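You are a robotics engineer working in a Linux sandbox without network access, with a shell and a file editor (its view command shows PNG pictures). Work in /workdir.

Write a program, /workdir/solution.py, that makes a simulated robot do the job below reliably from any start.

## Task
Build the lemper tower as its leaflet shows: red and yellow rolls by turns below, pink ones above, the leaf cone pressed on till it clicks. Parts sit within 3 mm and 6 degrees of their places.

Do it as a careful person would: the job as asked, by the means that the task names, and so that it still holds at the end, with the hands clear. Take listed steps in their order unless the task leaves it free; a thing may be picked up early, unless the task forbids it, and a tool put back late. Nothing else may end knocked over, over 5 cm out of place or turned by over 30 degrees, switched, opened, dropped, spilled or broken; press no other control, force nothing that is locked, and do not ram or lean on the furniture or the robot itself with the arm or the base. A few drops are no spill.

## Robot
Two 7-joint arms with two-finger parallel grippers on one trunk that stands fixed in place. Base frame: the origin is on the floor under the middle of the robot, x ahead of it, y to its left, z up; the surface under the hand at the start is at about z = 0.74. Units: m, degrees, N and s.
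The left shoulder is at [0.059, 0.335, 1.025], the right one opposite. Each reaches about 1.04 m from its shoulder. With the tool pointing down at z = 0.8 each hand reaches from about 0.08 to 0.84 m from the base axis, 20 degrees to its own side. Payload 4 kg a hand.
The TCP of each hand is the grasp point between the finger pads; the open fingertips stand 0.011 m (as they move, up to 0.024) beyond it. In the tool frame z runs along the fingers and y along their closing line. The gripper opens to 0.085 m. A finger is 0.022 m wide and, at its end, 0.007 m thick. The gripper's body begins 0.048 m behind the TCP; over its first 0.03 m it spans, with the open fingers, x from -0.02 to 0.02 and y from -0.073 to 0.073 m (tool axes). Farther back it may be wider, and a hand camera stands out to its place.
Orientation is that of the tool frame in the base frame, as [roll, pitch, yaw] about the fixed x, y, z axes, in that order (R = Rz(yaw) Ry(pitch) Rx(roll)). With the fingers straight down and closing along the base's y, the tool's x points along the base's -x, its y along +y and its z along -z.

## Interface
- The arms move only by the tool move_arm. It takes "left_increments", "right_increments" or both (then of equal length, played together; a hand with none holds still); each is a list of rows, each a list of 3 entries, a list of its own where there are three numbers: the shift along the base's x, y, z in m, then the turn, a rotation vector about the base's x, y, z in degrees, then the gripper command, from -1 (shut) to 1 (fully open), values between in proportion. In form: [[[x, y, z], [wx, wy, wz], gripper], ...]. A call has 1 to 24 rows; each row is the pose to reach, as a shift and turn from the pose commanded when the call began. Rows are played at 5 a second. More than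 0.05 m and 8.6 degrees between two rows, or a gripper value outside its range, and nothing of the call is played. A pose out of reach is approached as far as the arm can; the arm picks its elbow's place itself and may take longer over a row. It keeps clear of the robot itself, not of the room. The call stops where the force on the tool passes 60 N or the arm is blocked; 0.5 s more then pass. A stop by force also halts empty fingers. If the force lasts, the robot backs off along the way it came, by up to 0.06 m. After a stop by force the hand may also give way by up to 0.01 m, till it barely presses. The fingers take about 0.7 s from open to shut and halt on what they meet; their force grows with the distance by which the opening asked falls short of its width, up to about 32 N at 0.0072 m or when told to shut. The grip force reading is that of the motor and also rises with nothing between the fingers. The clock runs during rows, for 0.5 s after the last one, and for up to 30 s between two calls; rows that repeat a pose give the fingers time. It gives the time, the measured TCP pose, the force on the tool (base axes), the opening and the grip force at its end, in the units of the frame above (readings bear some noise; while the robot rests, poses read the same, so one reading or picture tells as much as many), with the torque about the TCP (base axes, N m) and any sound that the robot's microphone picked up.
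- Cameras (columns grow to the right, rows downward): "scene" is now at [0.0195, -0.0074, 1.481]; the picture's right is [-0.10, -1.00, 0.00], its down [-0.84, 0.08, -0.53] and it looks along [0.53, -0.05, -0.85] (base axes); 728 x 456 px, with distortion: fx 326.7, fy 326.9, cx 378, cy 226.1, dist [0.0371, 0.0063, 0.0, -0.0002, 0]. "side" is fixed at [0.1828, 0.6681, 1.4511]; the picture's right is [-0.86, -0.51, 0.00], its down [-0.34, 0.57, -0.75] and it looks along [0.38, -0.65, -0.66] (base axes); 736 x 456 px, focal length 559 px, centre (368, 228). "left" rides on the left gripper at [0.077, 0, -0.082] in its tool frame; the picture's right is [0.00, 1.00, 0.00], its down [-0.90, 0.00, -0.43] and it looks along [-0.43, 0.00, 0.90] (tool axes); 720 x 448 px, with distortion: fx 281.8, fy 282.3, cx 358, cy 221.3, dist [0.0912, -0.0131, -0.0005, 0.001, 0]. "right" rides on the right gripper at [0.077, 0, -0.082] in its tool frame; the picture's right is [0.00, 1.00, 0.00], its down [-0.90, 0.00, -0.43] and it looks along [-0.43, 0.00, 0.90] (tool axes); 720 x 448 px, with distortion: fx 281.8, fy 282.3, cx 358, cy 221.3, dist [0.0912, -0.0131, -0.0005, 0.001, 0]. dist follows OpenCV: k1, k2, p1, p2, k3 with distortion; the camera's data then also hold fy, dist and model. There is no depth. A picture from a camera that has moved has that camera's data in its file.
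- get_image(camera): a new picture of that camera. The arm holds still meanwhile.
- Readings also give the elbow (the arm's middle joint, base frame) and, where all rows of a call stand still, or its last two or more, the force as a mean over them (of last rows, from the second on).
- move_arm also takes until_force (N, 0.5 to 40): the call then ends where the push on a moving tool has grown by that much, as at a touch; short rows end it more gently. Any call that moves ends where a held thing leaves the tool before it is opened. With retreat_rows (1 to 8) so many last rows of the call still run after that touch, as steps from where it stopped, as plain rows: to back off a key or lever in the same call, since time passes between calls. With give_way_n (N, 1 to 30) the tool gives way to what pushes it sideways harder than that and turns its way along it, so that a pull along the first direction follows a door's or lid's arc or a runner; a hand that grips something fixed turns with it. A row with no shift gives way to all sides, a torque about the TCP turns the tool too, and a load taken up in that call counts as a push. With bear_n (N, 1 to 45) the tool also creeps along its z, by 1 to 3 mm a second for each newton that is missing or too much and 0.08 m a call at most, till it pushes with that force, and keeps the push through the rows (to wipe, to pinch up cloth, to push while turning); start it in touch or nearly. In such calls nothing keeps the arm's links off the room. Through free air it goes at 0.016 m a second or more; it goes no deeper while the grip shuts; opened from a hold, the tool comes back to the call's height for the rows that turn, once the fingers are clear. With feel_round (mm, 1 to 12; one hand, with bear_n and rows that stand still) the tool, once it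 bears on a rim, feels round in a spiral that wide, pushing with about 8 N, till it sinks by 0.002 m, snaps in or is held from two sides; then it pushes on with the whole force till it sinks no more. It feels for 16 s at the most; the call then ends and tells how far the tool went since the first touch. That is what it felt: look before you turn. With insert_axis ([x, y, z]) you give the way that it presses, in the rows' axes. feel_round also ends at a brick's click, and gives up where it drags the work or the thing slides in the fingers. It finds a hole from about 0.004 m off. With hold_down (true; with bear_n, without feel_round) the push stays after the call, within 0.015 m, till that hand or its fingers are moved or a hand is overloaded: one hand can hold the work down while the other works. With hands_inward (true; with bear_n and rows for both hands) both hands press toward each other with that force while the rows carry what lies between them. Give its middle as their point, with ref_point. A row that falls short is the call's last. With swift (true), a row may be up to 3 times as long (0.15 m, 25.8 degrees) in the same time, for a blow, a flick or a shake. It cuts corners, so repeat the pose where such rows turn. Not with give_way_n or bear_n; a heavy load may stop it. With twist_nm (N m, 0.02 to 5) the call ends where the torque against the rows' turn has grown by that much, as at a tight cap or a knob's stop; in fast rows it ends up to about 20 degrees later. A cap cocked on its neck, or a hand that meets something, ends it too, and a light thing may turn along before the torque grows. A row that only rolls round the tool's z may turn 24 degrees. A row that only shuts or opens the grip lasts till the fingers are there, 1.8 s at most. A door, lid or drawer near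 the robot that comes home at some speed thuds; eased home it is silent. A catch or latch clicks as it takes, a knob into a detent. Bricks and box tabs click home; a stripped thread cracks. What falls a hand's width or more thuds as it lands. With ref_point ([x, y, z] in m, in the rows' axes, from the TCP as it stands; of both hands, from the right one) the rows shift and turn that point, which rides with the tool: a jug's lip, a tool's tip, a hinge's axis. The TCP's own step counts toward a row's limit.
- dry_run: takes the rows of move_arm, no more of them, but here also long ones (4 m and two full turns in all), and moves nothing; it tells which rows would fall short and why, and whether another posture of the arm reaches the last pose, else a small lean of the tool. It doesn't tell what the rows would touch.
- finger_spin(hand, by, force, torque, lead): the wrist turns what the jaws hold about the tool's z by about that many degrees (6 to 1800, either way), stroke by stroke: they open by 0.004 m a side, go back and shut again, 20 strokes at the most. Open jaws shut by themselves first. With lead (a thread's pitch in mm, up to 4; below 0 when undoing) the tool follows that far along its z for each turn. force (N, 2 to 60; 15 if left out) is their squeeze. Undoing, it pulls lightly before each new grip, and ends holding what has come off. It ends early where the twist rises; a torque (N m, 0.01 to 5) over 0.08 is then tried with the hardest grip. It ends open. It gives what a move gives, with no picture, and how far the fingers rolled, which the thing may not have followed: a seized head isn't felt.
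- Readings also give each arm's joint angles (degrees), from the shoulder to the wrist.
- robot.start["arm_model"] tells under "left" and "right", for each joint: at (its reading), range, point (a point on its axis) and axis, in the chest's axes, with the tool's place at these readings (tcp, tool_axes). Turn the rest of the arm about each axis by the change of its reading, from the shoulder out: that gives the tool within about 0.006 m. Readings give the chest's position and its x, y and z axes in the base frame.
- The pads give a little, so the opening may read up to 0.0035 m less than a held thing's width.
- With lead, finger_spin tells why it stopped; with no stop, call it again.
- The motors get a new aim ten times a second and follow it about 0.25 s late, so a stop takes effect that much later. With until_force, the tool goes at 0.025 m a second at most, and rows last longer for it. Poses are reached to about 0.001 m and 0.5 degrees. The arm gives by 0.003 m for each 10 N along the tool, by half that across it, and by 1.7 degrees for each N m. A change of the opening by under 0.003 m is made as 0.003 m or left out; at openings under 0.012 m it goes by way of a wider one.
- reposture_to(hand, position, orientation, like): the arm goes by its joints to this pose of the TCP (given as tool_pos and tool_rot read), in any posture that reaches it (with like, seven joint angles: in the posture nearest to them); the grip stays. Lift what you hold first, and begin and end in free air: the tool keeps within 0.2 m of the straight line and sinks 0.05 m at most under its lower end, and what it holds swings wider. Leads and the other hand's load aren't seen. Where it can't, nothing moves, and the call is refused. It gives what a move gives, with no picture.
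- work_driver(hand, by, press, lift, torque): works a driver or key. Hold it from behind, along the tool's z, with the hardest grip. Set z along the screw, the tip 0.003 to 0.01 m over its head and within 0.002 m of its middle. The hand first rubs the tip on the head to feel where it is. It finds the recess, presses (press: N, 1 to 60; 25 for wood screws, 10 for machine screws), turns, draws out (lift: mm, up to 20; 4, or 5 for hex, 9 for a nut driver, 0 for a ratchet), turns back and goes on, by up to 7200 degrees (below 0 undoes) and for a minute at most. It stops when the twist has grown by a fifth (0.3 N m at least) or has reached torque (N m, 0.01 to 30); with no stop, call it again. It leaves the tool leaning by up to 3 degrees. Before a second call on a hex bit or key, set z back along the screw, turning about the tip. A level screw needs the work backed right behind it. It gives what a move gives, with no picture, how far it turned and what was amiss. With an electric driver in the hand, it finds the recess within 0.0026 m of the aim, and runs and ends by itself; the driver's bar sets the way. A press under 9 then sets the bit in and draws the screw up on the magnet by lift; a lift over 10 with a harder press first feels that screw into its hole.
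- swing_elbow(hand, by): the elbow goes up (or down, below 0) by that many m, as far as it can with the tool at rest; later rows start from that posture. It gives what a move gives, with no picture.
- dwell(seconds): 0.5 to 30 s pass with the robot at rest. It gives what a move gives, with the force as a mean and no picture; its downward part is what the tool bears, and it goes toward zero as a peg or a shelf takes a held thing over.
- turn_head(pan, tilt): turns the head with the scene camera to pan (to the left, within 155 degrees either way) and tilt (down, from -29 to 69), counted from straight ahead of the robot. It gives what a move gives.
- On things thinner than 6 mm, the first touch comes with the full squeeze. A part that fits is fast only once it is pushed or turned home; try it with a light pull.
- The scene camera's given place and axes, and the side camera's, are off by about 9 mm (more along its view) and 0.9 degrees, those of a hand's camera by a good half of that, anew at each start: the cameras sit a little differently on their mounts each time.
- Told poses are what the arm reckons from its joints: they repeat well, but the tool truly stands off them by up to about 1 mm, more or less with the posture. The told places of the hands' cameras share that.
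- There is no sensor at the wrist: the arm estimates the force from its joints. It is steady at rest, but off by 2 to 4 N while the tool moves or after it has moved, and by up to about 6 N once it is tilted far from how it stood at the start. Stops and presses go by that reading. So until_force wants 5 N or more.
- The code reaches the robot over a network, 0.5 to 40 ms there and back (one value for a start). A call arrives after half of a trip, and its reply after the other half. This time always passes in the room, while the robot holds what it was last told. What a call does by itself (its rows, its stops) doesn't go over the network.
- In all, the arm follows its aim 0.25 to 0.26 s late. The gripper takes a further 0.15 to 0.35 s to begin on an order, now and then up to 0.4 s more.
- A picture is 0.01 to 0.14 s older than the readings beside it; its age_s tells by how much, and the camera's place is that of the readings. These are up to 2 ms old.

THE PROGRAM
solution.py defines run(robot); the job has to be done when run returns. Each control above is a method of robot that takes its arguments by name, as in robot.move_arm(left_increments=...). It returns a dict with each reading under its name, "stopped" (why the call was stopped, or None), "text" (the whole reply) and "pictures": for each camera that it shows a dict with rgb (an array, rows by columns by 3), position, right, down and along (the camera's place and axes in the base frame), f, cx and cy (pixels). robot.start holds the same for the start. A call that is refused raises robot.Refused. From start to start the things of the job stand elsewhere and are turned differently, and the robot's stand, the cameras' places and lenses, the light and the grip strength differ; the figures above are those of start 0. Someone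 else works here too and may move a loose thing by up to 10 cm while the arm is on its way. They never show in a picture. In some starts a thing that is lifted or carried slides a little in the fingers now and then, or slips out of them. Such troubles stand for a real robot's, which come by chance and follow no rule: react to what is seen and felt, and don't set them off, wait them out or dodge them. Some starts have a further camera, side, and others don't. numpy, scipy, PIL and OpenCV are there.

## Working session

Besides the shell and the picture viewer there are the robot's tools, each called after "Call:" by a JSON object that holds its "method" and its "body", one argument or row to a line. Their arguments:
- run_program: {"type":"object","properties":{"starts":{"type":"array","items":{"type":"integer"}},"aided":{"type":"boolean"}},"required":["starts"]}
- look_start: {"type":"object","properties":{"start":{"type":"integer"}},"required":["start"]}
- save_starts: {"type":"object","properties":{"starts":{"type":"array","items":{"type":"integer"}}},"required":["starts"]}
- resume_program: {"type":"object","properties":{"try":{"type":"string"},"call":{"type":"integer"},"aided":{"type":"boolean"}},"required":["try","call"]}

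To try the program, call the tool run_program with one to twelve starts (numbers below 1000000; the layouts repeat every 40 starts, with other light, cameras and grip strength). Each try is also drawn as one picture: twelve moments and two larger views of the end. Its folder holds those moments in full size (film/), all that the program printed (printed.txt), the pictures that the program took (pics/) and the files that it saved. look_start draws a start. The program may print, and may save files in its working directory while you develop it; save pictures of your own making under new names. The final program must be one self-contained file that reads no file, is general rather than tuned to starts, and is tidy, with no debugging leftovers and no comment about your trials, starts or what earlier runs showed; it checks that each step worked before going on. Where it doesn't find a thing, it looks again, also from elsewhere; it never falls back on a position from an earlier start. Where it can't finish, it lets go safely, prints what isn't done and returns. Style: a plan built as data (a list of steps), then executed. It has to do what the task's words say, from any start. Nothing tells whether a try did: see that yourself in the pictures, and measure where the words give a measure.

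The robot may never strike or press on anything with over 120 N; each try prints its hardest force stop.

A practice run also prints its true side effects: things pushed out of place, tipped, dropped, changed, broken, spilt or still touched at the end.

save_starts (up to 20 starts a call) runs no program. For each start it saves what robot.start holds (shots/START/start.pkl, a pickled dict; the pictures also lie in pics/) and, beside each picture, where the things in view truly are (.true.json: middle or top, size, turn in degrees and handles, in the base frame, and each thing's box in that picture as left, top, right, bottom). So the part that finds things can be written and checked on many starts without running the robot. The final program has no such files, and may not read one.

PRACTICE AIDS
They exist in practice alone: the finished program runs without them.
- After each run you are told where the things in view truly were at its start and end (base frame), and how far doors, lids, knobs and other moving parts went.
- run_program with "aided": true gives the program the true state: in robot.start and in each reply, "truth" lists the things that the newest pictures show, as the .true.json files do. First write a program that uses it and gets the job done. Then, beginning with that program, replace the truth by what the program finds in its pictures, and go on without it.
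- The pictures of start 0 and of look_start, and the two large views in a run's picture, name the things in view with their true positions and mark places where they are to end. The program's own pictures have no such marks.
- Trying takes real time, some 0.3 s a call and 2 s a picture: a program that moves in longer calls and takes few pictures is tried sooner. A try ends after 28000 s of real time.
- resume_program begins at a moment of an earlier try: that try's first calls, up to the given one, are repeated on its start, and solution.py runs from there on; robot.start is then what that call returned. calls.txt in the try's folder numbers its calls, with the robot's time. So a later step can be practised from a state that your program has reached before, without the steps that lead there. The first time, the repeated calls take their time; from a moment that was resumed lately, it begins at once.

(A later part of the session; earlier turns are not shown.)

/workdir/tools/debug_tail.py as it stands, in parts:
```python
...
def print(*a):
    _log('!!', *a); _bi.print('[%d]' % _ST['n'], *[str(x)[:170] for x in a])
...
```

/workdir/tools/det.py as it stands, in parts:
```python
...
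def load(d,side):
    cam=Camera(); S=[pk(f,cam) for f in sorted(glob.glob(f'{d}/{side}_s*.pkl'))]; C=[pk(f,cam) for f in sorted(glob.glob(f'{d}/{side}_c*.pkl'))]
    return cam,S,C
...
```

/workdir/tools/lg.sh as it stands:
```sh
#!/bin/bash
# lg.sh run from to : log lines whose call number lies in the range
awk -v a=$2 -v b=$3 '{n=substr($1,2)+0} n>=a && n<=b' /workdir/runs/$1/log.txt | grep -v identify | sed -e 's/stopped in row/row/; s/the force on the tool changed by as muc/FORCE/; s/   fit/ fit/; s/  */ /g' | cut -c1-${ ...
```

```bash
cd /workdir; tools/lg.sh 021_start3 258 345 200 | grep -v -E 'fit#.* base|TRUE (red|yellow|upper|bamboo|leaf)' | head -80; grep -h -B12 set_grip runs/0{13,14,21}*/log.txt | grep -E 'choose|set_grip' | grep -A1 -E 'w34|w60' | cut -c1-130 | head -40
```

```text
[258 p82] fit#103 upper tier 2 v1 d[-0.6 0.5 -0.7] r[ 0. 0. -0.2] share 0.83 
[258 p82] fit#104 pink roll 1 v1 d[-0.1 1.1 -0.4] r[ 0.3 0.4 -0.5] share 0.80 
[258 p82] recognise pink roll (0.4688 -0.0532 0.8423 t0.6 h-171.3) merit 0.81 band 1.00
[258 p82] check OK pink roll d[0.3 0.4 0. ] misfit 0.20
[258 p82] choose == pink roll left cost 36.7 w60 (0.283 0.291 0.767 lean 38 cam 19)->(0.400 0.244 0.775 lean 60 cam -120) STAGE tilt 90
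[264 p84] fit#105 pink roll 1 v2 d[-2. 0.8 -1. ] r[ 0.5 -0.7 0.4] share 0.66 
[264 p84] recognise pink roll (0.2745 0.2896 0.7567 t173.3 h-161.0) merit 0.74 band 1.00
[266 p84] move {'until_force': 5} [0.2811, 0.2922, 0.7673] F [1.4, 0.6, 0.9] op 0.0744 0.1 
[267 p84] TRUE pink party roll [0.273, 0.291, 0.757] yaw -161.0 tilt 180
[267 p84] set_grip op 0.0504 squeeze 4.4
[268 p84] TRUE pink party roll [0.274, 0.29, 0.786] yaw -161.0 tilt 180
[269 p85] fit#106 pink roll 1 v1 d[-1.8 -0.2 -1.6] r[-2.6 7.5 0. ] share 0.55 
[269 p85] fit#107 pink roll 1 v1 d[-0.4 -0.1 -0. ] r[-0.7 1.8 -0. ] share 0.64 
[269 p85] in_hand SLID pink roll d[-0.4 -0.4 3.3] r[ 0.1 -0.1 -0.1] share 0.64
[270 p85] TRUE pink party roll [0.291, 0.194, 0.757] yaw 146.0 tilt 180
[270 p85] move {} [0.3415, 0.2692, 0.8596] F [1.0, 1.2, -0.9] op 0.0483 0.1 row 17 (left hand): the held thing left the tool; the comma 
[270 p85] !! Trouble: the left arm was stopped: row 17 (left hand): the held thing left the tool; the commanded pose is now the measured one.
[271 p85] set_grip op 0.0744 squeeze 0.0
[272 p85] forget pink roll(0.3336 0.2623 0.8490 t125.2 h-26.5)
[280 p88] search pink roll 3 views -> ['(0.2916 0.1946 0.7581 t175.6 h-34.3)']
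[280 p88] choose == pink roll left cost 33.1 w60 (0.296 0.192 0.769 lean 26 cam -34)->(0.400 0.114 0.775 lean 60 cam -120) STAGE tilt 90
[285 p90] fit#108 pink roll 1 v2 d[-0.6 -0.4 -0.7] r[ 1.9 -0.1 -0.8] share 0.72 
[285 p90] recognise pink roll (0.2910 0.1942 0.7574 t176.3 h-35.2) merit 0.74 band 1.00
[287 p90] move {'until_force': 5} [0.295, 0.1911, 0.7679] F [1.6, 0.0, 0.4] op 0.0744 0.0 
[290 p90] set_grip op 0.0507 squeeze 4.9
[291 p90] TRUE pink party roll [0.291, 0.195, 0.786] yaw 145.0 tilt 180
[292 p91] fit#109 pink roll 1 v1 d[-1.3 2. -2.7] r[ 2.7 4.4 -0.2] share 0.62 
[292 p91] fit#110 pink roll 1 v1 d[ 0.2 -0.1 0.1] r[-0.2 -0.2 -0.1] share 0.52 
[292 p91] in_hand SLID pink roll d[-5.3 0.3 12.1] r[-0.1 -0. 0.7] share 0.52
[292 p91] !! Trouble: the pink roll has slid in the fingers.
[293 p91] move {'until_force': 5} [0.2954, 0.1912, 0.7687] F [0.9, -1.0, 1.8] op 0.0504 4.5 row 7 (left hand): FORCEh 
[294 p91] set_grip op 0.0741 squeeze 0.1
[295 p91] forget pink roll(0.2829 0.2001 0.7500 t176.6 h-35.7)
[303 p94] search pink roll 3 views -> ['(0.2911 0.1957 0.7584 t178.0 h-35.0)']
[303 p94] choose == pink roll left cost 33.5 w60 (0.299 0.190 0.765 lean 58 cam 145)->(0.392 0.100 0.779 lean 30 cam -120) STAGE tilt 90
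[307 p95] fit#111 pink roll 1 v1 d[-0. 0.7 -1.2] r[ 1.1 -1. -0.5] share 0.75 
[307 p95] recognise pink roll (0.2910 0.1963 0.7572 t177.3 h-35.5) merit 0.80 band 1.00
[309 p95] move {'until_force': 5} [0.2989, 0.1906, 0.7638] F [2.3, -2.1, 0.1] op 0.0741 0.1 
[310 p95] TRUE pink party roll [0.291, 0.197, 0.757] yaw 145.0 tilt 180
[312 p95] set_grip op 0.0513 squeeze 4.2
[313 p95] TRUE pink party roll [0.291, 0.197, 0.787] yaw 145.0 tilt 179
[314 p96] fit#112 pink roll 1 v1 d[-1.1 2.2 -2. ] r[-1.4 -1.6 -0.1] share 0.56 
[314 p96] fit#113 pink roll 1 v1 d[-0. 0.1 0. ] r[-1. -1.5 0.1] share 0.58 
[314 p96] in_hand SLID pink roll d[-0.6 1.2 2.8] r[ 0.1 -0.1 0.3] share 0.58
[315 p96] TRUE pink party roll [0.341, 0.152, 0.848] yaw 156.0 tilt 125
[316 p96] TRUE pink party roll [0.395, 0.102, 0.837] yaw -115.0 tilt 93
[317 p97] fit#114 pink roll 1 v1 d[ 1. 0.4 -0.3] r[ 1.5 -0.9 0. ] share 0.59 
[318 p97] TRUE pink party roll [0.395, 0.103, 0.8] yaw -116.0 tilt 93
[319 p98] fit#115 pink roll 1 v1 d[-0.2 0.1 -0. ] r[ 0.6 -0.4 -0.2] share 0.55 
[320 p98] TRUE pink party roll [0.395, 0.103, 0.8] yaw -120.0 tilt 92
[321 p98] TRUE pink party roll [0.394, 0.102, 0.769] yaw -121.0 tilt 92
[321 p98] move {'until_force': 5} [0.391, 0.0969, 0.7795] F [-0.5, -1.5, 1.5] op 0.0513 4.1 
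[322 p98] TRUE pink party roll [0.394, 0.102, 0.768] yaw 179.0 tilt 90
[322 p98] set_grip op 0.0747 squeeze 0.0
[324 p99] fit#116 pink roll 1 v1 d[-0.2 -1. 0.5] r[0.6 0.7 1.9] share 0.70 
[324 p99] recognise pink roll (0.3943 0.1036 0.7677 t89.6 h130.3) merit 0.64 band 1.00
[324 p99] choose == pink roll left cost 17.6 w60 (0.399 0.112 0.775 lean 60 cam -116)->(0.533 0.115 0.777 lean 30 cam 60) STAGE tilt 0
[326 p100] fit#117 pink roll 1 v1 d[ 0.1 -1.8 -0.9] r[ 0.3 -0.7 -2.3] share 0.64 
[326 p100] recognise pink roll (0.3945 0.1018 0.7680 t89.0 h93.3) merit 0.61 band 1.00
[328 p100] move {'until_force': 5} [0.3993, 0.1108, 0.7747] F [2.0, 1.6, -0.4] op 0.0747 0.0 
[329 p100] TRUE pink party roll [0.393, 0.101, 0.768] yaw -172.0 tilt 90
[330 p100] TRUE pink party roll [0.393, 0.101, 0.768] yaw -143.0 tilt 90
[330 p100] set_grip op 0.0507 squeeze 4.3
[331 p100] TRUE pink party roll [0.394, 0.101, 0.797] yaw 107.0 tilt 90
[332 p101] TRUE pink party roll [0.394, 0.101, 0.797] yaw 109.0 tilt 90
[332 p101] fit#118 pink roll 1 v1 d[-1.1 -1.5 -2.4] r[ 1.7 -0.8 0.3] share 0.68 
[333 p101] TRUE pink party roll [0.457, 0.105, 0.85] yaw 168.0 tilt 56
[334 p101] TRUE pink party roll [0.531, 0.112, 0.833] yaw -121.0 tilt 1
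[335 p102] fit#119 pink roll 1 v1 d[ 0.5 0.2 -1.1] r[-1.5 0.9 -0. ] share 0.71 
[336 p102] TRUE pink party roll [0.531, 0.112, 0.796] yaw -121.0 tilt 1
[337 p103] fit#120 pink roll 1 v1 d[-0. -0.4 0.1] r[-1.3 0.9 0. ] share 0.68 
[339 p103] TRUE pink party roll [0.53, 0.112, 0.766] yaw -121.0 tilt 1
[339 p103] move {'until_force': 5} [0.5331, 0.1162, 0.7781] F [-1.0, 1.4, 2.9] op 0.0513 5.0 
[340 p103] set_grip op 0.0747 squeeze 0.0
[342 p104] fit#121 pink roll 1 v1 d[0.1 1.1 0.7] r[-1.1 0. -0.3] share 0.71 
[342 p104] recognise pink roll (0.5302 0.1110 0.7661 t1.0 h-120.3) merit 0.72 band 1.00
[342 p104] choose == pink roll left cost 1.7 w38 (0.530 0.111 0.781 lean 1 cam -30)->(0.438 -0.132 0.859 lean 0 cam -141) 
[344 p105] fit#122 pink roll 1 v1 d[-0.2 1.7 -0.3] r[ 0.3 -0.6 -0.1] share 0.78 
[344 p105] recognise pink roll (0.5300 0.1127 0.7659 t0.8 h-120.4) merit 0.73 band 1.00
[140 p48] choose == yellow roll right cost 26.5 w34 (0.315 0.194 0.775 lean 1 cam -114)->(0.310 0.060 0.776 lean 0 cam 90) STAGE t
[147 p49] choose == yellow roll right cost 21.3 w60 (0.323 0.191 0.774 lean 29 cam -26)->(0.317 -0.242 0.766 lean 60 cam 150) STAG
[153 p51] choose == yellow roll right cost 26.5 w34 (0.316 0.194 0.775 lean 1 cam -114)->(0.310 0.060 0.776 lean 0 cam 90) STAGE t
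[160 p52] set_grip op 0.0300 squeeze 3.7
--
[172 p56] choose == yellow roll right cost 26.7 w34 (0.310 0.059 0.775 lean 1 cam -89)->(0.310 0.060 0.776 lean 0 cam 90) STAGE ti
[181 p57] set_grip op 0.0300 squeeze 4.2
--
[193 p61] choose == yellow roll right cost 18.2 w60 (0.318 0.060 0.768 lean 45 cam 0)->(0.444 0.088 0.775 lean 45 cam 120) STAGE t
[197 p63] choose == yellow roll right cost 26.7 w34 (0.310 0.060 0.775 lean 1 cam -89)->(0.310 0.060 0.776 lean 0 cam 90) STAGE ti
[203 p64] set_grip op 0.0300 squeeze 4.3
--
[215 p68] choose == yellow roll right cost 18.2 w60 (0.318 0.060 0.768 lean 45 cam 2)->(0.444 0.088 0.775 lean 45 cam 120) STAGE t
[222 p70] set_grip op 0.0553 squeeze 2.2
--
[230 p72] choose == pink roll left cost 36.2 w60 (0.283 0.291 0.767 lean 33 cam 19)->(0.400 0.109 0.775 lean 60 cam -120) STAGE ti
[239 p74] set_grip op 0.0552 squeeze 1.8
--
[254 p78] choose == pink roll left cost 33.2 w60 (0.278 0.292 0.769 lean 28 cam 18)->(0.545 0.260 0.775 lean 60 cam 90) STAGE tilt
[261 p80] set_grip op 0.0555 squeeze 1.2
--
[273 p83] choose == pink roll left cost 33.4 w60 (0.278 0.293 0.768 lean 29 cam 18)->(0.545 0.260 0.775 lean 60 cam 90) STAGE tilt
[282 p85] set_grip op 0.0552 squeeze 1.8
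--
[95 p34] choose == red roll left cost 11.8 w60 (0.446 0.223 0.778 lean 0 cam -92)->(0.290 -0.220 0.769 lean 0 cam 180) STAGE tilt 
[101 p35] set_grip op 0.0528 squeeze 2.8
--
[133 p46] choose == red roll left cost 18.4 w60 (0.435 0.039 0.779 lean 28 cam 98)->(0.299 0.015 0.763 lean 60 cam -150) STAGE til
[142 p48] set_grip op 0.0528 squeeze 3.0
--
[154 p52] choose == red roll left cost 27.5 w60 (0.435 0.035 0.781 lean 0 cam -84)->(0.290 0.010 0.772 lean 0 cam 30) STAGE tilt 9
[156 p53] choose == red roll left cost 19.7 w60 (0.434 0.044 0.783 lean 31 cam 97)->(0.302 0.017 0.766 lean 60 cam -150) STAGE til
[164 p55] set_grip op 0.0528 squeeze 2.7
--
[319 p101] choose == pink roll left cost 34.4 w60 (0.283 0.291 0.767 lean 34 cam 19)->(0.400 0.109 0.775 lean 60 cam -120) STAGE t
[327 p103] set_grip op 0.0528 squeeze 3.6
--
[339 p107] choose == pink roll left cost 18.3 w60 (0.393 0.095 0.779 lean 33 cam -119)->(0.535 0.190 0.772 lean 60 cam -90) STAGE 
[346 p109] set_grip op 0.0528 squeeze 3.1
--
```

```bash
cd /workdir; grep -E '!!|choose|forget|check|SLID|TRUE lemper|TRUE .*(base|stand)' runs/021_start4/log.txt | cut -c1-170 | head -70; tools/lg.sh 021_start4 0 55 170 | grep -v TRUE | head -30
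```

```text
[1 p0] TRUE tower base [0.623, 0.053, 0.816] yaw -90.0 tilt 0
[21 p9] TRUE tower base [0.616, 0.089, 0.816] yaw -91.0 tilt 0
[52 p25] !! Trouble: the left hand's camera has not found the base.
[96 p45] choose == red roll left cost 3.3 w38 (0.543 0.237 0.781 lean 0 cam 3)->(0.653 0.152 0.794 lean 0 cam 59) 
[115 p50] check OK red roll d[-0.4 -1.   0. ] misfit 0.38
[115 p50] choose == red roll left cost 1.3 w38 (0.707 0.321 0.781 lean 0 cam -4)->(0.544 0.091 0.794 lean 0 cam 179) 
[125 p53] in_hand SLID red roll d[-1.1  0.3  4.3] r[0.  0.  0.1] share 0.68
[132 p55] check OK red roll d[ 0.5 -0.2  0. ] misfit 0.20
[132 p55] choose == red roll left cost 1.3 w38 (0.626 0.407 0.782 lean 1 cam 2)->(0.652 0.025 0.793 lean 0 cam -61) 
[150 p60] check OK red roll d[0.3 0.  0. ] misfit 0.23
[150 p60] choose == yellow roll left cost 1.4 w38 (0.681 0.461 0.781 lean 1 cam 6)->(0.690 0.088 0.793 lean 0 cam -1) 
[157 p62] in_hand SLID yellow roll d[0.3 0.1 3.1] r[ 0.  -0.1 -0.4] share 0.67
[166 p65] check OK yellow roll d[0.9 0.2 0. ] misfit 0.33
[166 p65] choose == yellow roll left cost 1.8 w38 (0.489 0.344 0.779 lean 13 cam 11)->(0.582 0.154 0.793 lean 0 cam 119) 
[174 p67] !! Trouble: the left arm was stopped: stopped in row 7 (left hand): the held thing left the tool; the commanded pose is now the measured one.
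[176 p67] forget yellow roll(0.5119 0.3028 0.8384 t10.8 h122.8)
[184 p70] choose == yellow roll left cost 1.7 w38 (0.479 0.324 0.778 lean 10 cam 24)->(0.582 0.154 0.793 lean 0 cam 119) 
[191 p71] !! Trouble: the fingers did not get hold of the yellow roll.
[193 p71] forget yellow roll(0.4819 0.3246 0.7615 t11.2 h112.7)
[202 p74] choose == yellow roll left cost 2.2 w38 (0.478 0.326 0.777 lean 10 cam 24)->(0.582 0.154 0.793 lean 0 cam 119) 
[204 p75] forget yellow roll(0.4800 0.3280 0.7625 t10.4 h114.3)
[212 p78] choose == yellow roll left cost 2.8 w38 (0.477 0.325 0.782 lean 11 cam 24)->(0.582 0.154 0.798 lean 0 cam 119) 
[215 p79] forget yellow roll(0.4799 0.3281 0.7623 t11.2 h114.4)
[223 p82] choose == yellow roll left cost 3.3 w38 (0.482 0.327 0.783 lean 7 cam -155)->(0.579 0.158 0.797 lean 15 cam -61) 
[225 p83] forget yellow roll(0.4798 0.3281 0.7624 t11.4 h114.4)
[233 p86] choose == yellow roll left cost 3.3 w38 (0.482 0.328 0.783 lean 6 cam 24)->(0.579 0.158 0.797 lean 15 cam 119) 
[235 p87] forget yellow roll(0.4800 0.3281 0.7625 t10.2 h114.0)
[244 p90] choose == yellow roll right cost 5.3 w38 (0.478 0.326 0.777 lean 11 cam 23)->(0.582 0.154 0.793 lean 0 cam 119) 
[249 p91] forget yellow roll(0.4799 0.3280 0.7622 t10.9 h114.2)
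[259 p94] choose == yellow roll right cost 5.3 w38 (0.478 0.324 0.782 lean 12 cam 23)->(0.582 0.154 0.798 lean 0 cam 119) 
[264 p95] forget yellow roll(0.4800 0.3280 0.7618 t11.9 h114.5)
[275 p98] choose == yellow roll left cost 5.2 w38 (0.487 0.330 0.781 lean 20 cam -155)->(0.577 0.162 0.795 lean 30 cam -61) 
[283 p99] !! Trouble: the fingers did not get hold of the yellow roll.
[285 p99] forget yellow roll(0.4798 0.3288 0.7609 t11.8 h-65.5)
[293 p102] choose == yellow roll left cost 2.7 w38 (0.475 0.331 0.778 lean 11 cam 24)->(0.582 0.154 0.793 lean 0 cam 119) 
[295 p103] forget yellow roll(0.4770 0.3328 0.7626 t10.7 h115.1)
[303 p106] choose == yellow roll left cost 2.8 w38 (0.475 0.330 0.782 lean 11 cam 24)->(0.582 0.154 0.798 lean 0 cam 119) 
[306 p107] forget yellow roll(0.4771 0.3328 0.7624 t10.7 h114.8)
[314 p110] choose == yellow roll left cost 3.1 w38 (0.479 0.332 0.783 lean 7 cam -155)->(0.579 0.158 0.797 lean 15 cam -61) 
[316 p111] forget yellow roll(0.4772 0.3327 0.7624 t10.1 h114.9)
[324 p114] choose == yellow roll left cost 3.6 w38 (0.480 0.332 0.782 lean 8 cam 26)->(0.579 0.158 0.797 lean 15 cam 119) 
[326 p115] forget yellow roll(0.4771 0.3327 0.7622 t11.5 h115.1)
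[334 p118] choose == yellow roll right cost 5.3 w38 (0.475 0.329 0.782 lean 12 cam 24)->(0.582 0.154 0.798 lean 0 cam 119) 
[339 p119] forget yellow roll(0.4771 0.3327 0.7619 t11.7 h114.7)
[349 p122] choose == yellow roll left cost 5.6 w38 (0.484 0.334 0.781 lean 21 cam -153)->(0.577 0.162 0.795 lean 30 cam -61) 
[357 p123] !! Trouble: the left arm was stopped: stopped in row 3 (left hand): the held thing left the tool; the commanded pose is now the measured one.
[359 p123] forget yellow roll(0.4776 0.3332 0.7741 t11.8 h-64.8)
[367 p126] choose == yellow roll left cost 2.6 w38 (0.472 0.337 0.777 lean 9 cam 25)->(0.582 0.154 0.793 lean 0 cam 119) 
[369 p127] forget yellow roll(0.4741 0.3385 0.7619 t9.3 h115.5)
[378 p130] choose == yellow roll left cost 2.7 w38 (0.472 0.336 0.782 lean 10 cam 25)->(0.582 0.154 0.798 lean 0 cam 119) 
[381 p131] forget yellow roll(0.4741 0.3386 0.7619 t10.2 h115.6)
[389 p134] choose == yellow roll left cost 3.4 w38 (0.477 0.338 0.782 lean 9 cam -154)->(0.579 0.158 0.797 lean 15 cam -61) 
[391 p135] forget yellow roll(0.4740 0.3387 0.7623 t9.5 h115.0)
[399 p138] choose == yellow roll left cost 3.7 w38 (0.477 0.338 0.782 lean 8 cam 27)->(0.579 0.158 0.797 lean 15 cam 119) 
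[401 p139] forget yellow roll(0.4742 0.3386 0.7616 t11.2 h116.0)
[409 p142] choose == yellow roll left cost 5.8 w38 (0.481 0.340 0.781 lean 21 cam -153)->(0.577 0.162 0.795 lean 30 cam -61) 
[411 p143] forget yellow roll(0.4742 0.3384 0.7617 t10.5 h115.5)
[419 p146] choose == yellow roll left cost 8.5 w38 (0.469 0.335 0.776 lean 25 cam 23)->(0.580 0.157 0.792 lean 15 cam -61) 
[423 p147] forget yellow roll(0.4742 0.3385 0.7617 t10.5 h115.7)
[431 p150] choose == yellow roll left cost 9.5 w38 (0.469 0.335 0.776 lean 25 cam -157)->(0.580 0.157 0.792 lean 15 cam 119) 
[437 p152] forget yellow roll(0.4743 0.3386 0.7617 t11.1 h115.4)
[445 p155] choose == yellow roll left cost 7.4 w38 (0.476 0.339 0.777 lean 7 cam -154)->(0.580 0.157 0.792 lean 15 cam -61) 
[449 p156] forget yellow roll(0.4743 0.3385 0.7618 t9.4 h115.6)
[457 p159] choose == yellow roll left cost 12.1 w60 (0.625 0.236 0.778 lean 0 cam -88)->(0.440 -0.040 0.769 lean 0 cam 180) STAGE tilt 0
[465 p161] in_hand SLID yellow roll d[-0.  -0.3  4.1] r[-0.1 -0.3 -0.2] share 0.72
[474 p164] choose == yellow roll left cost 1.4 w38 (0.440 -0.040 0.773 lean 1 cam -90)->(0.582 0.154 0.793 lean 0 cam 119) 
[491 p169] check OK yellow roll d[ 0. -0.  0.] misfit 0.22
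[491 p169] choose == yellow roll left cost 2.8 w38 (0.472 0.335 0.782 lean 11 cam 24)->(0.579 0.027 0.798 lean 0 cam -121) 
[494 p170] forget yellow roll(0.4740 0.3387 0.7618 t11.0 h115.2)
[502 p173] choose == yellow roll left cost 3.5 w38 (0.477 0.338 0.782 lean 9 cam -153)->(0.576 0.023 0.798 lean 15 cam 59) 
[12 p5] search base 1 views -> ['(0.6169 0.0591 0.7600 t0.8 h-0.1)']
[22 p10] fit#0 base 1 v5 d[ 6.4 -5.6 0.5] r[-0. 0.1 -0.2] share 0.77 mount [-2.7 -4.9 10. ]
[22 p10] fit#1 base 1 v1 d[-0. -0. -0.1] r[ 0. -0. 0.] share 0.90 
[22 p10] fit#2 base 1 v1 d[ 0. -0. 0.] r[ 0. -0. -0.] share 0.88 
[22 p10] fit#3 base 1 v1 d[0. 0. 0.] r[-0. 0. 0.] share 0.88 
[22 p10] fit#4 base 1 v1 d[-0. 0.1 -0.1] r[-0. 0. -0.] share 0.90 
[22 p10] fit#5 base 1 v1 d[ 0.1 0.1 -0. ] r[-0. -0. 0.] share 0.26 
[22 p10] search base 1 views -> ['(0.6296 0.0589 0.7600 t0.2 h-0.4)']
[32 p15] fit#6 base 1 v5 d[0.1 0.1 0. ] r[ 0.1 -0. -0.1] share 0.28 mount [-1.3 -0.7 -8.3]
[32 p15] fit#7 base 1 v1 d[-0. -0. 0.] r[0. 0. 0.] share 0.29 
[32 p15] fit#8 base 1 v1 d[-0.1 -0. -0. ] r[ 0. -0. 0.] share 0.23 
[32 p15] fit#9 base 1 v1 d[ 0. 0. -0.1] r[-0. -0. -0.] share 0.24 
[32 p15] fit#10 base 1 v1 d[ 0. -0. -0.1] r[0. 0. 0.] share 0.29 
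[32 p15] fit#11 base 1 v1 d[0.1 0. 0.1] r[ 0. -0. -0.] share 0.31 
[32 p15] search base 1 views -> ['(0.6266 0.0514 0.7639 t0.7 h-0.2)']
[42 p20] fit#12 base 1 v5 d[ 2.1 0.1 -0. ] r[0. 0. 0.5] share 0.26 mount [-1.2 0.1 -3.3]
[42 p20] fit#13 base 1 v1 d[ 0.2 0. -0.1] r[ 0. -0. -0.] share 0.25 
[42 p20] fit#14 base 1 v1 d[-0.1 0. -0. ] r[0. 0. 0.] share 0.30 
[42 p20] fit#15 base 1 v1 d[0.1 0.1 0. ] r[-0. -0. 0.] share 0.20 
[42 p20] fit#16 base 1 v1 d[-0.1 0.1 -0.1] r[-0. -0. 0.] share 0.26 
[42 p20] fit#17 base 1 v1 d[-0.1 -0.1 -0.1] r[-0. 0. -0.1] share 0.29 
[42 p20] search base 1 views -> ['(0.6173 0.0629 0.7566 t0.6 h-0.2)']
[52 p25] fit#18 base 1 v5 d[ 0.3 4.7 -0.1] r[0.1 0. 0.3] share 0.32 mount [ 1.1 -0.6 -9.2]
[52 p25] fit#19 base 1 v1 d[-0. 0.1 0. ] r[0. 0. 0.] share 0.27 
[52 p25] fit#20 base 1 v1 d[ 0.1 0.1 -0.1] r[-0. 0. -0.] share 0.29 
[52 p25] fit#21 base 1 v1 d[-0.1 -0. 0.2] r[-0. 0. -0.] share 0.33 
[52 p25] fit#22 base 1 v1 d[ 0. 0.1 -0.2] r[ 0. -0. 0.] share 0.36 
[52 p25] fit#23 base 1 v1 d[-0.1 -0.1 0.3] r[ 0. 0. -0.] share 0.36 
[52 p25] search base 1 views -> []
[52 p25] !! Trouble: the left hand's camera has not found the base.
```

```bash
cd /workdir; ls runs/021_start4 | head; sed -n 15,24p runs/021_start4/calls.txt | cut -c1-200; python3 - <<'E'
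import pickle,numpy as np
st,rec,views,fits,m=pickle.load(open('runs/021_start4/rec.pkl','rb'))
for k in range(10,23):
    n,kw,r=rec[k]
    if n=='move_arm':
        rows=kw.get('left_increments')
        print(k+1,n,r['t'],r['left_tool_pos'],r['left_tool_rot'],r['left_force'],r['stopped'],len(rows))
        if k>=18: print(np.round([x[0] for x in rows],3).tolist())
    else: print(k+1,n)
    T=r.get('truth'); 
    if T:
        T=T['things'] if isinstance(T,dict) else T
        print('    ',[(t['name'],t['centre']) for t in T if 'base' in t['name']])
E
```

```text
calls.txt
film
film.png
log.txt
pics
printed.txt
rec.pkl
solution.py
15 36.5 s move_arm
16 36.5 s get_image
17 40.3 s move_arm
18 40.4 s get_image
19 44.0 s move_arm
20 44.0 s get_image
21 48.0 s move_arm
22 48.0 s get_image
23 50.5 s move_arm
24 50.5 s get_image
11 move_arm 28.6 [0.5499, 0.2997, 1.0498] [179.8, 0.1, 89.9] [1.1, 0.5, 0.8] None 20
     [('tower base', [0.623, 0.053, 0.816])]
12 get_image
     [('tower base', [0.623, 0.053, 0.816])]
13 move_arm 32.6 [0.614, 0.1073, 0.9414] [-179.9, -0.2, 94.2] [0.5, 0.0, 0.4] None 13
     [('tower base', [0.623, 0.053, 0.816])]
14 get_image
     [('tower base', [0.623, 0.053, 0.816])]
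15 move_arm 36.5 [0.6564, 0.0865, 0.941] [179.9, -0.1, 34.0] [0.5, 0.5, -0.3] None 16
     [('tower base', [0.623, 0.053, 0.816])]
16 get_image
     [('tower base', [0.623, 0.053, 0.816])]
17 move_arm 40.3 [0.6165, 0.0595, 0.9475] [179.9, -15.1, -25.9] [0.9, 0.3, 0.5] None 16
     [('tower base', [0.623, 0.053, 0.816])]
18 get_image
     [('tower base', [0.623, 0.053, 0.816])]
19 move_arm 44.0 [0.6207, 0.0114, 0.9411] [-179.9, 0.1, -86.1] [0.6, -0.6, 1.4] None 15
[[0.0, 0.0, 0.0], [0.0, 0.0, 0.0], [0.0, -0.004, -0.0], [0.001, -0.007, -0.001], [0.001, -0.013, -0.002], [0.001, -0.019, -0.002], [0.002, -0.024, -0.003], [0.002, -0.03, -0.004], [0.003, -0.035, -0.004], [0.003, -0.039, -0.005], [0.003, -0.044, -0.006], [0.004, -0.048, -0.006], [0.004, -0.048, -0.006], [0.004, -0.048, -0.006], [0.004, -0.048, -0.006]]
     [('tower base', [0.623, 0.053, 0.816])]
20 get_image
     [('tower base', [0.623, 0.053, 0.816])]
21 move_arm 48.0 [0.5467, 0.0115, 0.928] [179.9, 11.9, -145.8] [1.2, -0.5, 1.0] None 17
[[0.0, 0.0, 0.0], [0.0, 0.0, 0.0], [-0.006, 0.0, -0.001], [-0.012, 0.0, -0.002], [-0.018, 0.0, -0.003], [-0.024, 0.0, -0.005], [-0.031, 0.0, -0.006], [-0.037, 0.0, -0.007], [-0.043, 0.0, -0.008], [-0.049, 0.0, -0.009], [-0.055, 0.0, -0.01], [-0.061, 0.001, -0.012], [-0.067, 0.001, -0.013], [-0.073, 0.001, -0.014], [-0.073, 0.001, -0.014], [-0.073, 0.001, -0.014], [-0.073, 0.001, -0.014]]
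     [('tower base', [0.616, 0.089, 0.816])]
22 get_image
     [('tower base', [0.616, 0.089, 0.816])]
23 move_arm 50.5 [0.5599, 0.0108, 0.9275] [180.0, 11.9, -145.4] [0.8, 1.0, 1.9] None 6
[[0.0, 0.0, 0.0], [0.0, 0.0, 0.0], [0.013, -0.001, -0.0], [0.013, -0.001, -0.0], [0.013, -0.001, -0.0], [0.013, -0.001, -0.0]]
     [('tower base', [0.616, 0.089, 0.816])]
```

```bash
cd /workdir; tools/lg.sh 021_start4 166 215 170 | grep -v -E 'TRUE (red|pink|upper|bamboo|leaf)'; echo; grep -E '!!|choose|forget|SLID' runs/021_start22/log.txt | cut -c1-150 | head -40
```

```text
[166 p65] fit#68 base 4 v1 d[ 0. -0.2 -1.1] r[-0. 0.1 0. ] share 0.73 
[166 p65] fit#69 yellow roll 1 v1 d[ 0.3 -0.1 0.7] r[ 0.6 -0.5 -0.3] share 0.83 
[166 p65] recognise yellow roll (0.6915 0.0885 0.7764 t0.8 h88.6) merit 0.76 band 1.00
[166 p65] check OK yellow roll d[0.9 0.2 0. ] misfit 0.33
[166 p65] choose == yellow roll left cost 1.8 w38 (0.489 0.344 0.779 lean 13 cam 11)->(0.582 0.154 0.793 lean 0 cam 119) 
[168 p66] fit#70 yellow roll 1 v1 d[ 0. 0.4 -0.8] r[ 0. -0.9 -2.2] share 0.81 
[168 p66] recognise yellow roll (0.4923 0.3447 0.7631 t14.3 h98.5) merit 0.74 band 0.99
[170 p66] move {'until_force': 5} [0.4885, 0.3443, 0.7775] F [1.7, 1.1, 0.8] op 0.0514 0.0 
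[171 p66] set_grip op 0.0318 squeeze 4.3
[172 p66] TRUE yellow party roll [0.491, 0.345, 0.794] yaw 98.0 tilt 14
[173 p67] fit#71 yellow roll 1 v1 d[ 0.2 -0.1 -1.1] r[-0.2 0.3 0.4] share 0.75 
[174 p67] TRUE yellow party roll [0.481, 0.323, 0.763] yaw 113.0 tilt 11
[174 p67] move {} [0.5088, 0.3025, 0.8544] F [1.4, 0.8, 0.1] op 0.0307 0.0 row 7 (left hand): the held thing left the tool; the comman 
[174 p67] !! Trouble: the left arm was stopped: row 7 (left hand): the held thing left the tool; the commanded pose is now the measured one.
[175 p67] set_grip op 0.0514 squeeze 0.0
[176 p67] forget yellow roll(0.5119 0.3028 0.8384 t10.8 h122.8)
[184 p70] search yellow roll 3 views -> ['(0.4816 0.3244 0.7626 t10.2 h113.2)']
[184 p70] choose == yellow roll left cost 1.7 w38 (0.479 0.324 0.778 lean 10 cam 24)->(0.582 0.154 0.793 lean 0 cam 119) 
[187 p71] fit#72 yellow roll 1 v1 d[-0.3 0.3 -1.1] r[ 0.6 -0.9 -0.4] share 0.80 
[187 p71] recognise yellow roll (0.4813 0.3247 0.7615 t11.1 h112.7) merit 0.70 band 1.00
[189 p71] move {'until_force': 5} [0.4788, 0.3247, 0.7767] F [0.9, -0.8, 0.7] op 0.0525 0.1 
[190 p71] move {} [0.4788, 0.3247, 0.7763] F [1.2, -0.6, 0.6] op 0.0307 0.1 row 3 (left hand): the held thing left the tool; the comman 
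[191 p71] set_grip op 0.0311 squeeze 0.1
[191 p71] !! Trouble: the fingers did not get hold of the yellow roll.
[192 p71] set_grip op 0.0522 squeeze 0.0
[193 p71] forget yellow roll(0.4819 0.3246 0.7615 t11.2 h112.7)
[202 p74] search yellow roll 3 views -> ['(0.4800 0.3280 0.7625 t10.4 h114.3)']
[202 p74] choose == yellow roll left cost 2.2 w38 (0.478 0.326 0.777 lean 10 cam 24)->(0.582 0.154 0.793 lean 0 cam 119) 
[204 p75] fit#73 yellow roll 1 v1 d[-0.7 0.6 -0.5] r[-0. -0. -0.8] share 0.42 
[204 p75] recognise yellow roll (0.4793 0.3286 0.7620 t10.5 h113.4) merit 0.40 band 0.81
[204 p75] forget yellow roll(0.4800 0.3280 0.7625 t10.4 h114.3)
[212 p78] search yellow roll 3 views -> ['(0.4799 0.3281 0.7623 t11.2 h114.4)']
[212 p78] choose == yellow roll left cost 2.8 w38 (0.477 0.325 0.782 lean 11 cam 24)->(0.582 0.154 0.798 lean 0 cam 119) 
[215 p79] fit#74 yellow roll 1 v1 d[-0.6 0.1 -0.3] r[-0.2 -0.2 -0.9] share 0.42 
[215 p79] recognise yellow roll (0.4794 0.3282 0.7619 t11.1 h113.5) merit 0.40 band 0.98
[215 p79] forget yellow roll(0.4799 0.3281 0.7623 t11.2 h114.4)

[46 p20] choose == red roll right cost 1.4 w38 (0.550 0.108 0.781 lean 1 cam -94)->(0.668 -0.032 0.794 lean 0 cam 59) 
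[54 p21] !! Trouble: the right arm was stopped: stopped in row 4 (right hand): the held thing left the tool; the commanded pose is now the measured on
[56 p21] forget red roll(0.5494 0.1081 0.7888 t0.8 h-3.9)
[64 p24] choose == red roll right cost 2.1 w38 (0.548 0.107 0.783 lean 10 cam -94)->(0.668 -0.032 0.794 lean 0 cam 59) 
[67 p25] forget red roll(0.5453 0.1071 0.7675 t9.5 h-4.3)
[75 p28] choose == red roll right cost 1.9 w38 (0.549 0.106 0.782 lean 7 cam 86)->(0.668 -0.032 0.794 lean 0 cam 59) 
[77 p29] forget red roll(0.5515 0.1065 0.7668 t7.5 h-3.8)
[85 p32] choose == red roll right cost 2.8 w38 (0.548 0.107 0.788 lean 9 cam -95)->(0.668 -0.032 0.799 lean 0 cam 59) 
[87 p33] forget red roll(0.5450 0.1071 0.7681 t9.2 h-4.6)
[95 p36] choose == red roll left cost 3.5 w38 (0.717 0.190 0.782 lean 1 cam -12)->(0.668 -0.032 0.794 lean 0 cam 59) 
[105 p37] !! Trouble: the fingers did not get hold of the red roll.
[107 p37] forget red roll(0.7152 0.1927 0.7656 t0.5 h77.4)
[116 p40] choose == red roll left cost 1.5 w38 (0.610 0.311 0.781 lean 1 cam 78)->(0.668 -0.032 0.794 lean 0 cam 59) 
[122 p41] !! Trouble: the fingers did not get hold of the red roll.
[124 p41] forget red roll(0.6115 0.3117 0.7660 t0.9 h169.1)
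[132 p44] forget red roll(0.5452 0.1071 0.7676 t9.3 h-4.3)
[132 p44] choose == red roll left cost 1.5 w38 (0.548 0.110 0.781 lean 1 cam -89)->(0.668 -0.032 0.794 lean 0 cam 59) 
[134 p45] forget red roll(0.5474 0.1107 0.7662 t1.3 h0.7)
[142 p48] choose == red roll left cost 1.7 w38 (0.715 0.194 0.781 lean 4 cam -12)->(0.668 -0.032 0.794 lean 0 cam 59) 
[145 p49] forget red roll(0.7151 0.1927 0.7662 t4.2 h77.8)
[154 p52] choose == red roll left cost 2.0 w38 (0.548 0.108 0.782 lean 7 cam -94)->(0.668 -0.032 0.794 lean 0 cam 59) 
[157 p53] forget red roll(0.5457 0.1082 0.7667 t7.2 h-3.5)
[165 p56] choose == red roll left cost 1.9 w38 (0.549 0.108 0.782 lean 6 cam -93)->(0.668 -0.032 0.794 lean 0 cam 59) 
[168 p57] forget red roll(0.5512 0.1077 0.7665 t6.5 h-3.5)
[176 p60] choose == red roll left cost 2.7 w38 (0.548 0.108 0.787 lean 6 cam -92)->(0.668 -0.032 0.799 lean 0 cam 59) 
[179 p61] forget red roll(0.5463 0.1082 0.7666 t5.9 h-1.5)
[187 p64] choose == red roll left cost 2.7 w38 (0.549 0.108 0.787 lean 5 cam -93)->(0.668 -0.032 0.799 lean 0 cam 59) 
[190 p65] forget red roll(0.5511 0.1077 0.7664 t5.4 h-3.4)
[198 p68] choose == red roll left cost 2.7 w38 (0.611 0.313 0.787 lean 6 cam 79)->(0.668 -0.032 0.799 lean 0 cam 59) 
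[200 p69] forget red roll(0.6134 0.3119 0.7664 t6.2 h169.1)
[208 p72] choose == red roll left cost 2.7 w38 (0.716 0.194 0.787 lean 7 cam -13)->(0.668 -0.032 0.799 lean 0 cam 59) 
[211 p73] forget red roll(0.7150 0.1920 0.7665 t6.5 h77.3)
[220 p76] choose == red roll left cost 3.5 w38 (0.710 0.195 0.786 lean 16 cam -11)->(0.670 -0.028 0.798 lean 15 cam -121) 
[228 p78] in_hand SLID red roll d[-0.5  0.5  3.6] r[ 0.1 -0.1 -0.8] share 0.50
[238 p81] choose == red roll left cost 1.8 w38 (0.612 0.312 0.782 lean 6 cam 79)->(0.557 -0.091 0.794 lean 0 cam 179) 
[246 p83] in_hand SLID red roll d[-0.6  0.4  4.1] r[0.1 0.5 0.1] share 0.71
[257 p86] choose == red roll right cost 3.8 w38 (0.548 0.108 0.782 lean 7 cam -93)->(0.665 -0.158 0.793 lean 0 cam -61) 
[262 p87] forget red roll(0.5458 0.1081 0.7666 t6.7 h-2.9)
[270 p90] forget pink roll(0.6326 0.1754 0.7661 t2.1 h85.3)
[270 p90] choose == red roll right cost 2.1 w38 (0.549 0.107 0.782 lean 9 cam 86)->(0.665 -0.158 0.793 lean 0 cam -61) 
```

```bash
cd /workdir; grep -E '!!|choose|forget|SLID|check' runs/021_start7/log.txt | cut -c1-150 | head -48
```

```text
[45 p20] choose == red roll left cost 3.4 w38 (0.520 0.303 0.781 lean 1 cam -5)->(0.469 0.098 0.794 lean 0 cam 59) 
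[54 p21] !! Trouble: the left arm was stopped: stopped in row 2 (left hand): the held thing left the tool; the commanded pose is now the measured one.
[57 p21] forget red roll(0.5194 0.3026 0.7672 t0.8 h84.8)
[66 p24] choose == red roll left cost 1.4 w38 (0.425 0.369 0.782 lean 1 cam 28)->(0.469 0.098 0.794 lean 0 cam 59) 
[82 p29] check OK red roll d[-0.6 -0.8  0. ] misfit 0.35
[82 p29] choose == red roll left cost 1.4 w38 (0.520 0.302 0.781 lean 0 cam -4)->(0.359 0.037 0.794 lean 0 cam 179) 
[89 p31] in_hand SLID red roll d[-0.   1.   3.1] r[ 0.  -0.2  0.5] share 0.49
[99 p34] check OK red roll d[ 0.5 -0.3  0. ] misfit 0.20
[99 p34] choose == red roll left cost 9.6 w38 (0.277 0.212 0.777 lean 26 cam -42)->(0.469 -0.035 0.797 lean 15 cam -61) 
[119 p40] check OK red roll d[-0.4  1.7  0. ] misfit 0.62
[119 p40] choose == yellow roll left cost 1.4 w38 (0.550 0.457 0.781 lean 0 cam -68)->(0.506 0.032 0.793 lean 0 cam -1) 
[126 p41] !! Trouble: the left arm was stopped: stopped in row 2 (left hand): the held thing left the tool; the commanded pose is now the measured one
[129 p41] forget yellow roll(0.5491 0.4580 0.7680 t1.2 h21.3)
[137 p44] choose == yellow roll left cost 1.4 w38 (0.409 0.211 0.781 lean 1 cam -97)->(0.506 0.032 0.793 lean 0 cam -1) 
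[144 p45] !! Trouble: the left arm was stopped: stopped in row 6 (left hand): the held thing left the tool; the commanded pose is now the measured one
[146 p45] forget yellow roll(0.4103 0.2119 0.7967 t1.4 h-6.9)
[154 p48] choose == yellow roll left cost 2.4 w38 (0.549 0.458 0.786 lean 1 cam -68)->(0.506 0.032 0.798 lean 0 cam -1) 
[171 p53] check OK yellow roll d[-0.1  0.5  0. ] misfit 0.18
[171 p53] choose == yellow roll left cost 2.2 w38 (0.411 0.211 0.782 lean 5 cam -97)->(0.398 0.099 0.793 lean 0 cam 119) 
[173 p54] forget yellow roll(0.4127 0.2106 0.7664 t5.4 h173.4)
[181 p57] choose == yellow roll left cost 3.2 w38 (0.411 0.211 0.787 lean 6 cam -97)->(0.398 0.099 0.798 lean 0 cam 119) 
[184 p58] forget yellow roll(0.4129 0.2105 0.7664 t5.9 h-6.8)
[192 p61] choose == yellow roll right cost 3.5 w38 (0.355 0.307 0.781 lean 0 cam -4)->(0.398 0.099 0.793 lean 0 cam 119) 
[213 p66] check OK yellow roll d[ 0.2 -0.6  0. ] misfit 0.23
[213 p66] choose == yellow roll right cost 1.9 w38 (0.411 0.210 0.782 lean 6 cam 84)->(0.393 -0.027 0.794 lean 0 cam -121) 
[219 p67] !! Trouble: the right arm was stopped: stopped in row 5 (right hand): the held thing left the tool; the commanded pose is now the measured o
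[222 p67] forget yellow roll(0.4126 0.2102 0.7676 t5.7 h174.3)
[230 p70] choose == yellow roll right cost 2.7 w38 (0.413 0.211 0.787 lean 6 cam 85)->(0.393 -0.027 0.799 lean 0 cam -121) 
[237 p71] !! Trouble: the fingers did not get hold of the yellow roll.
[239 p71] forget yellow roll(0.4160 0.2103 0.7656 t5.6 h175.2)
[271 p84] !! Trouble: the yellow roll is not to be seen.
[294 p94] !! Trouble: the yellow roll is not to be seen.
[317 p104] choose == yellow roll left cost 1.4 w38 (0.418 0.211 0.781 lean 3 cam -92)->(0.393 -0.027 0.794 lean 0 cam -121) 
[320 p105] forget yellow roll(0.4183 0.2110 0.7662 t2.5 h-1.6)
[328 p108] choose == yellow roll left cost 2.0 w38 (0.416 0.211 0.782 lean 8 cam -92)->(0.393 -0.027 0.794 lean 0 cam -121) 
[331 p109] forget yellow roll(0.4144 0.2111 0.7667 t7.7 h-2.3)
[339 p112] choose == yellow roll left cost 2.1 w38 (0.418 0.210 0.782 lean 7 cam -95)->(0.393 -0.027 0.794 lean 0 cam -121) 
[342 p113] forget yellow roll(0.4203 0.2103 0.7665 t6.9 h-4.6)
[350 p116] choose == yellow roll left cost 2.7 w38 (0.417 0.211 0.787 lean 8 cam -95)->(0.393 -0.027 0.799 lean 0 cam -121) 
[353 p117] forget yellow roll(0.4141 0.2112 0.7669 t8.4 h-4.7)
[361 p120] choose == yellow roll left cost 2.8 w38 (0.418 0.211 0.787 lean 6 cam -94)->(0.393 -0.027 0.799 lean 0 cam -121) 
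[364 p121] forget yellow roll(0.4202 0.2103 0.7665 t6.4 h-4.3)
[372 p124] choose == yellow roll left cost 3.5 w38 (0.417 0.216 0.786 lean 16 cam -92)->(0.390 -0.031 0.799 lean 15 cam 59) 
[375 p125] forget yellow roll(0.4140 0.2111 0.7669 t8.7 h-4.0)
[383 p128] choose == yellow roll left cost 3.6 w38 (0.417 0.205 0.786 lean 16 cam 87)->(0.390 -0.031 0.799 lean 15 cam 59) 
[391 p129] !! Trouble: the fingers did not get hold of the yellow roll.
[393 p129] forget yellow roll(0.4216 0.2099 0.7666 t7.6 h175.1)
[401 p132] choose == yellow roll left cost 2.1 w38 (0.421 0.211 0.782 lean 8 cam -92)->(0.393 -0.027 0.794 lean 0 cam -121) 
```

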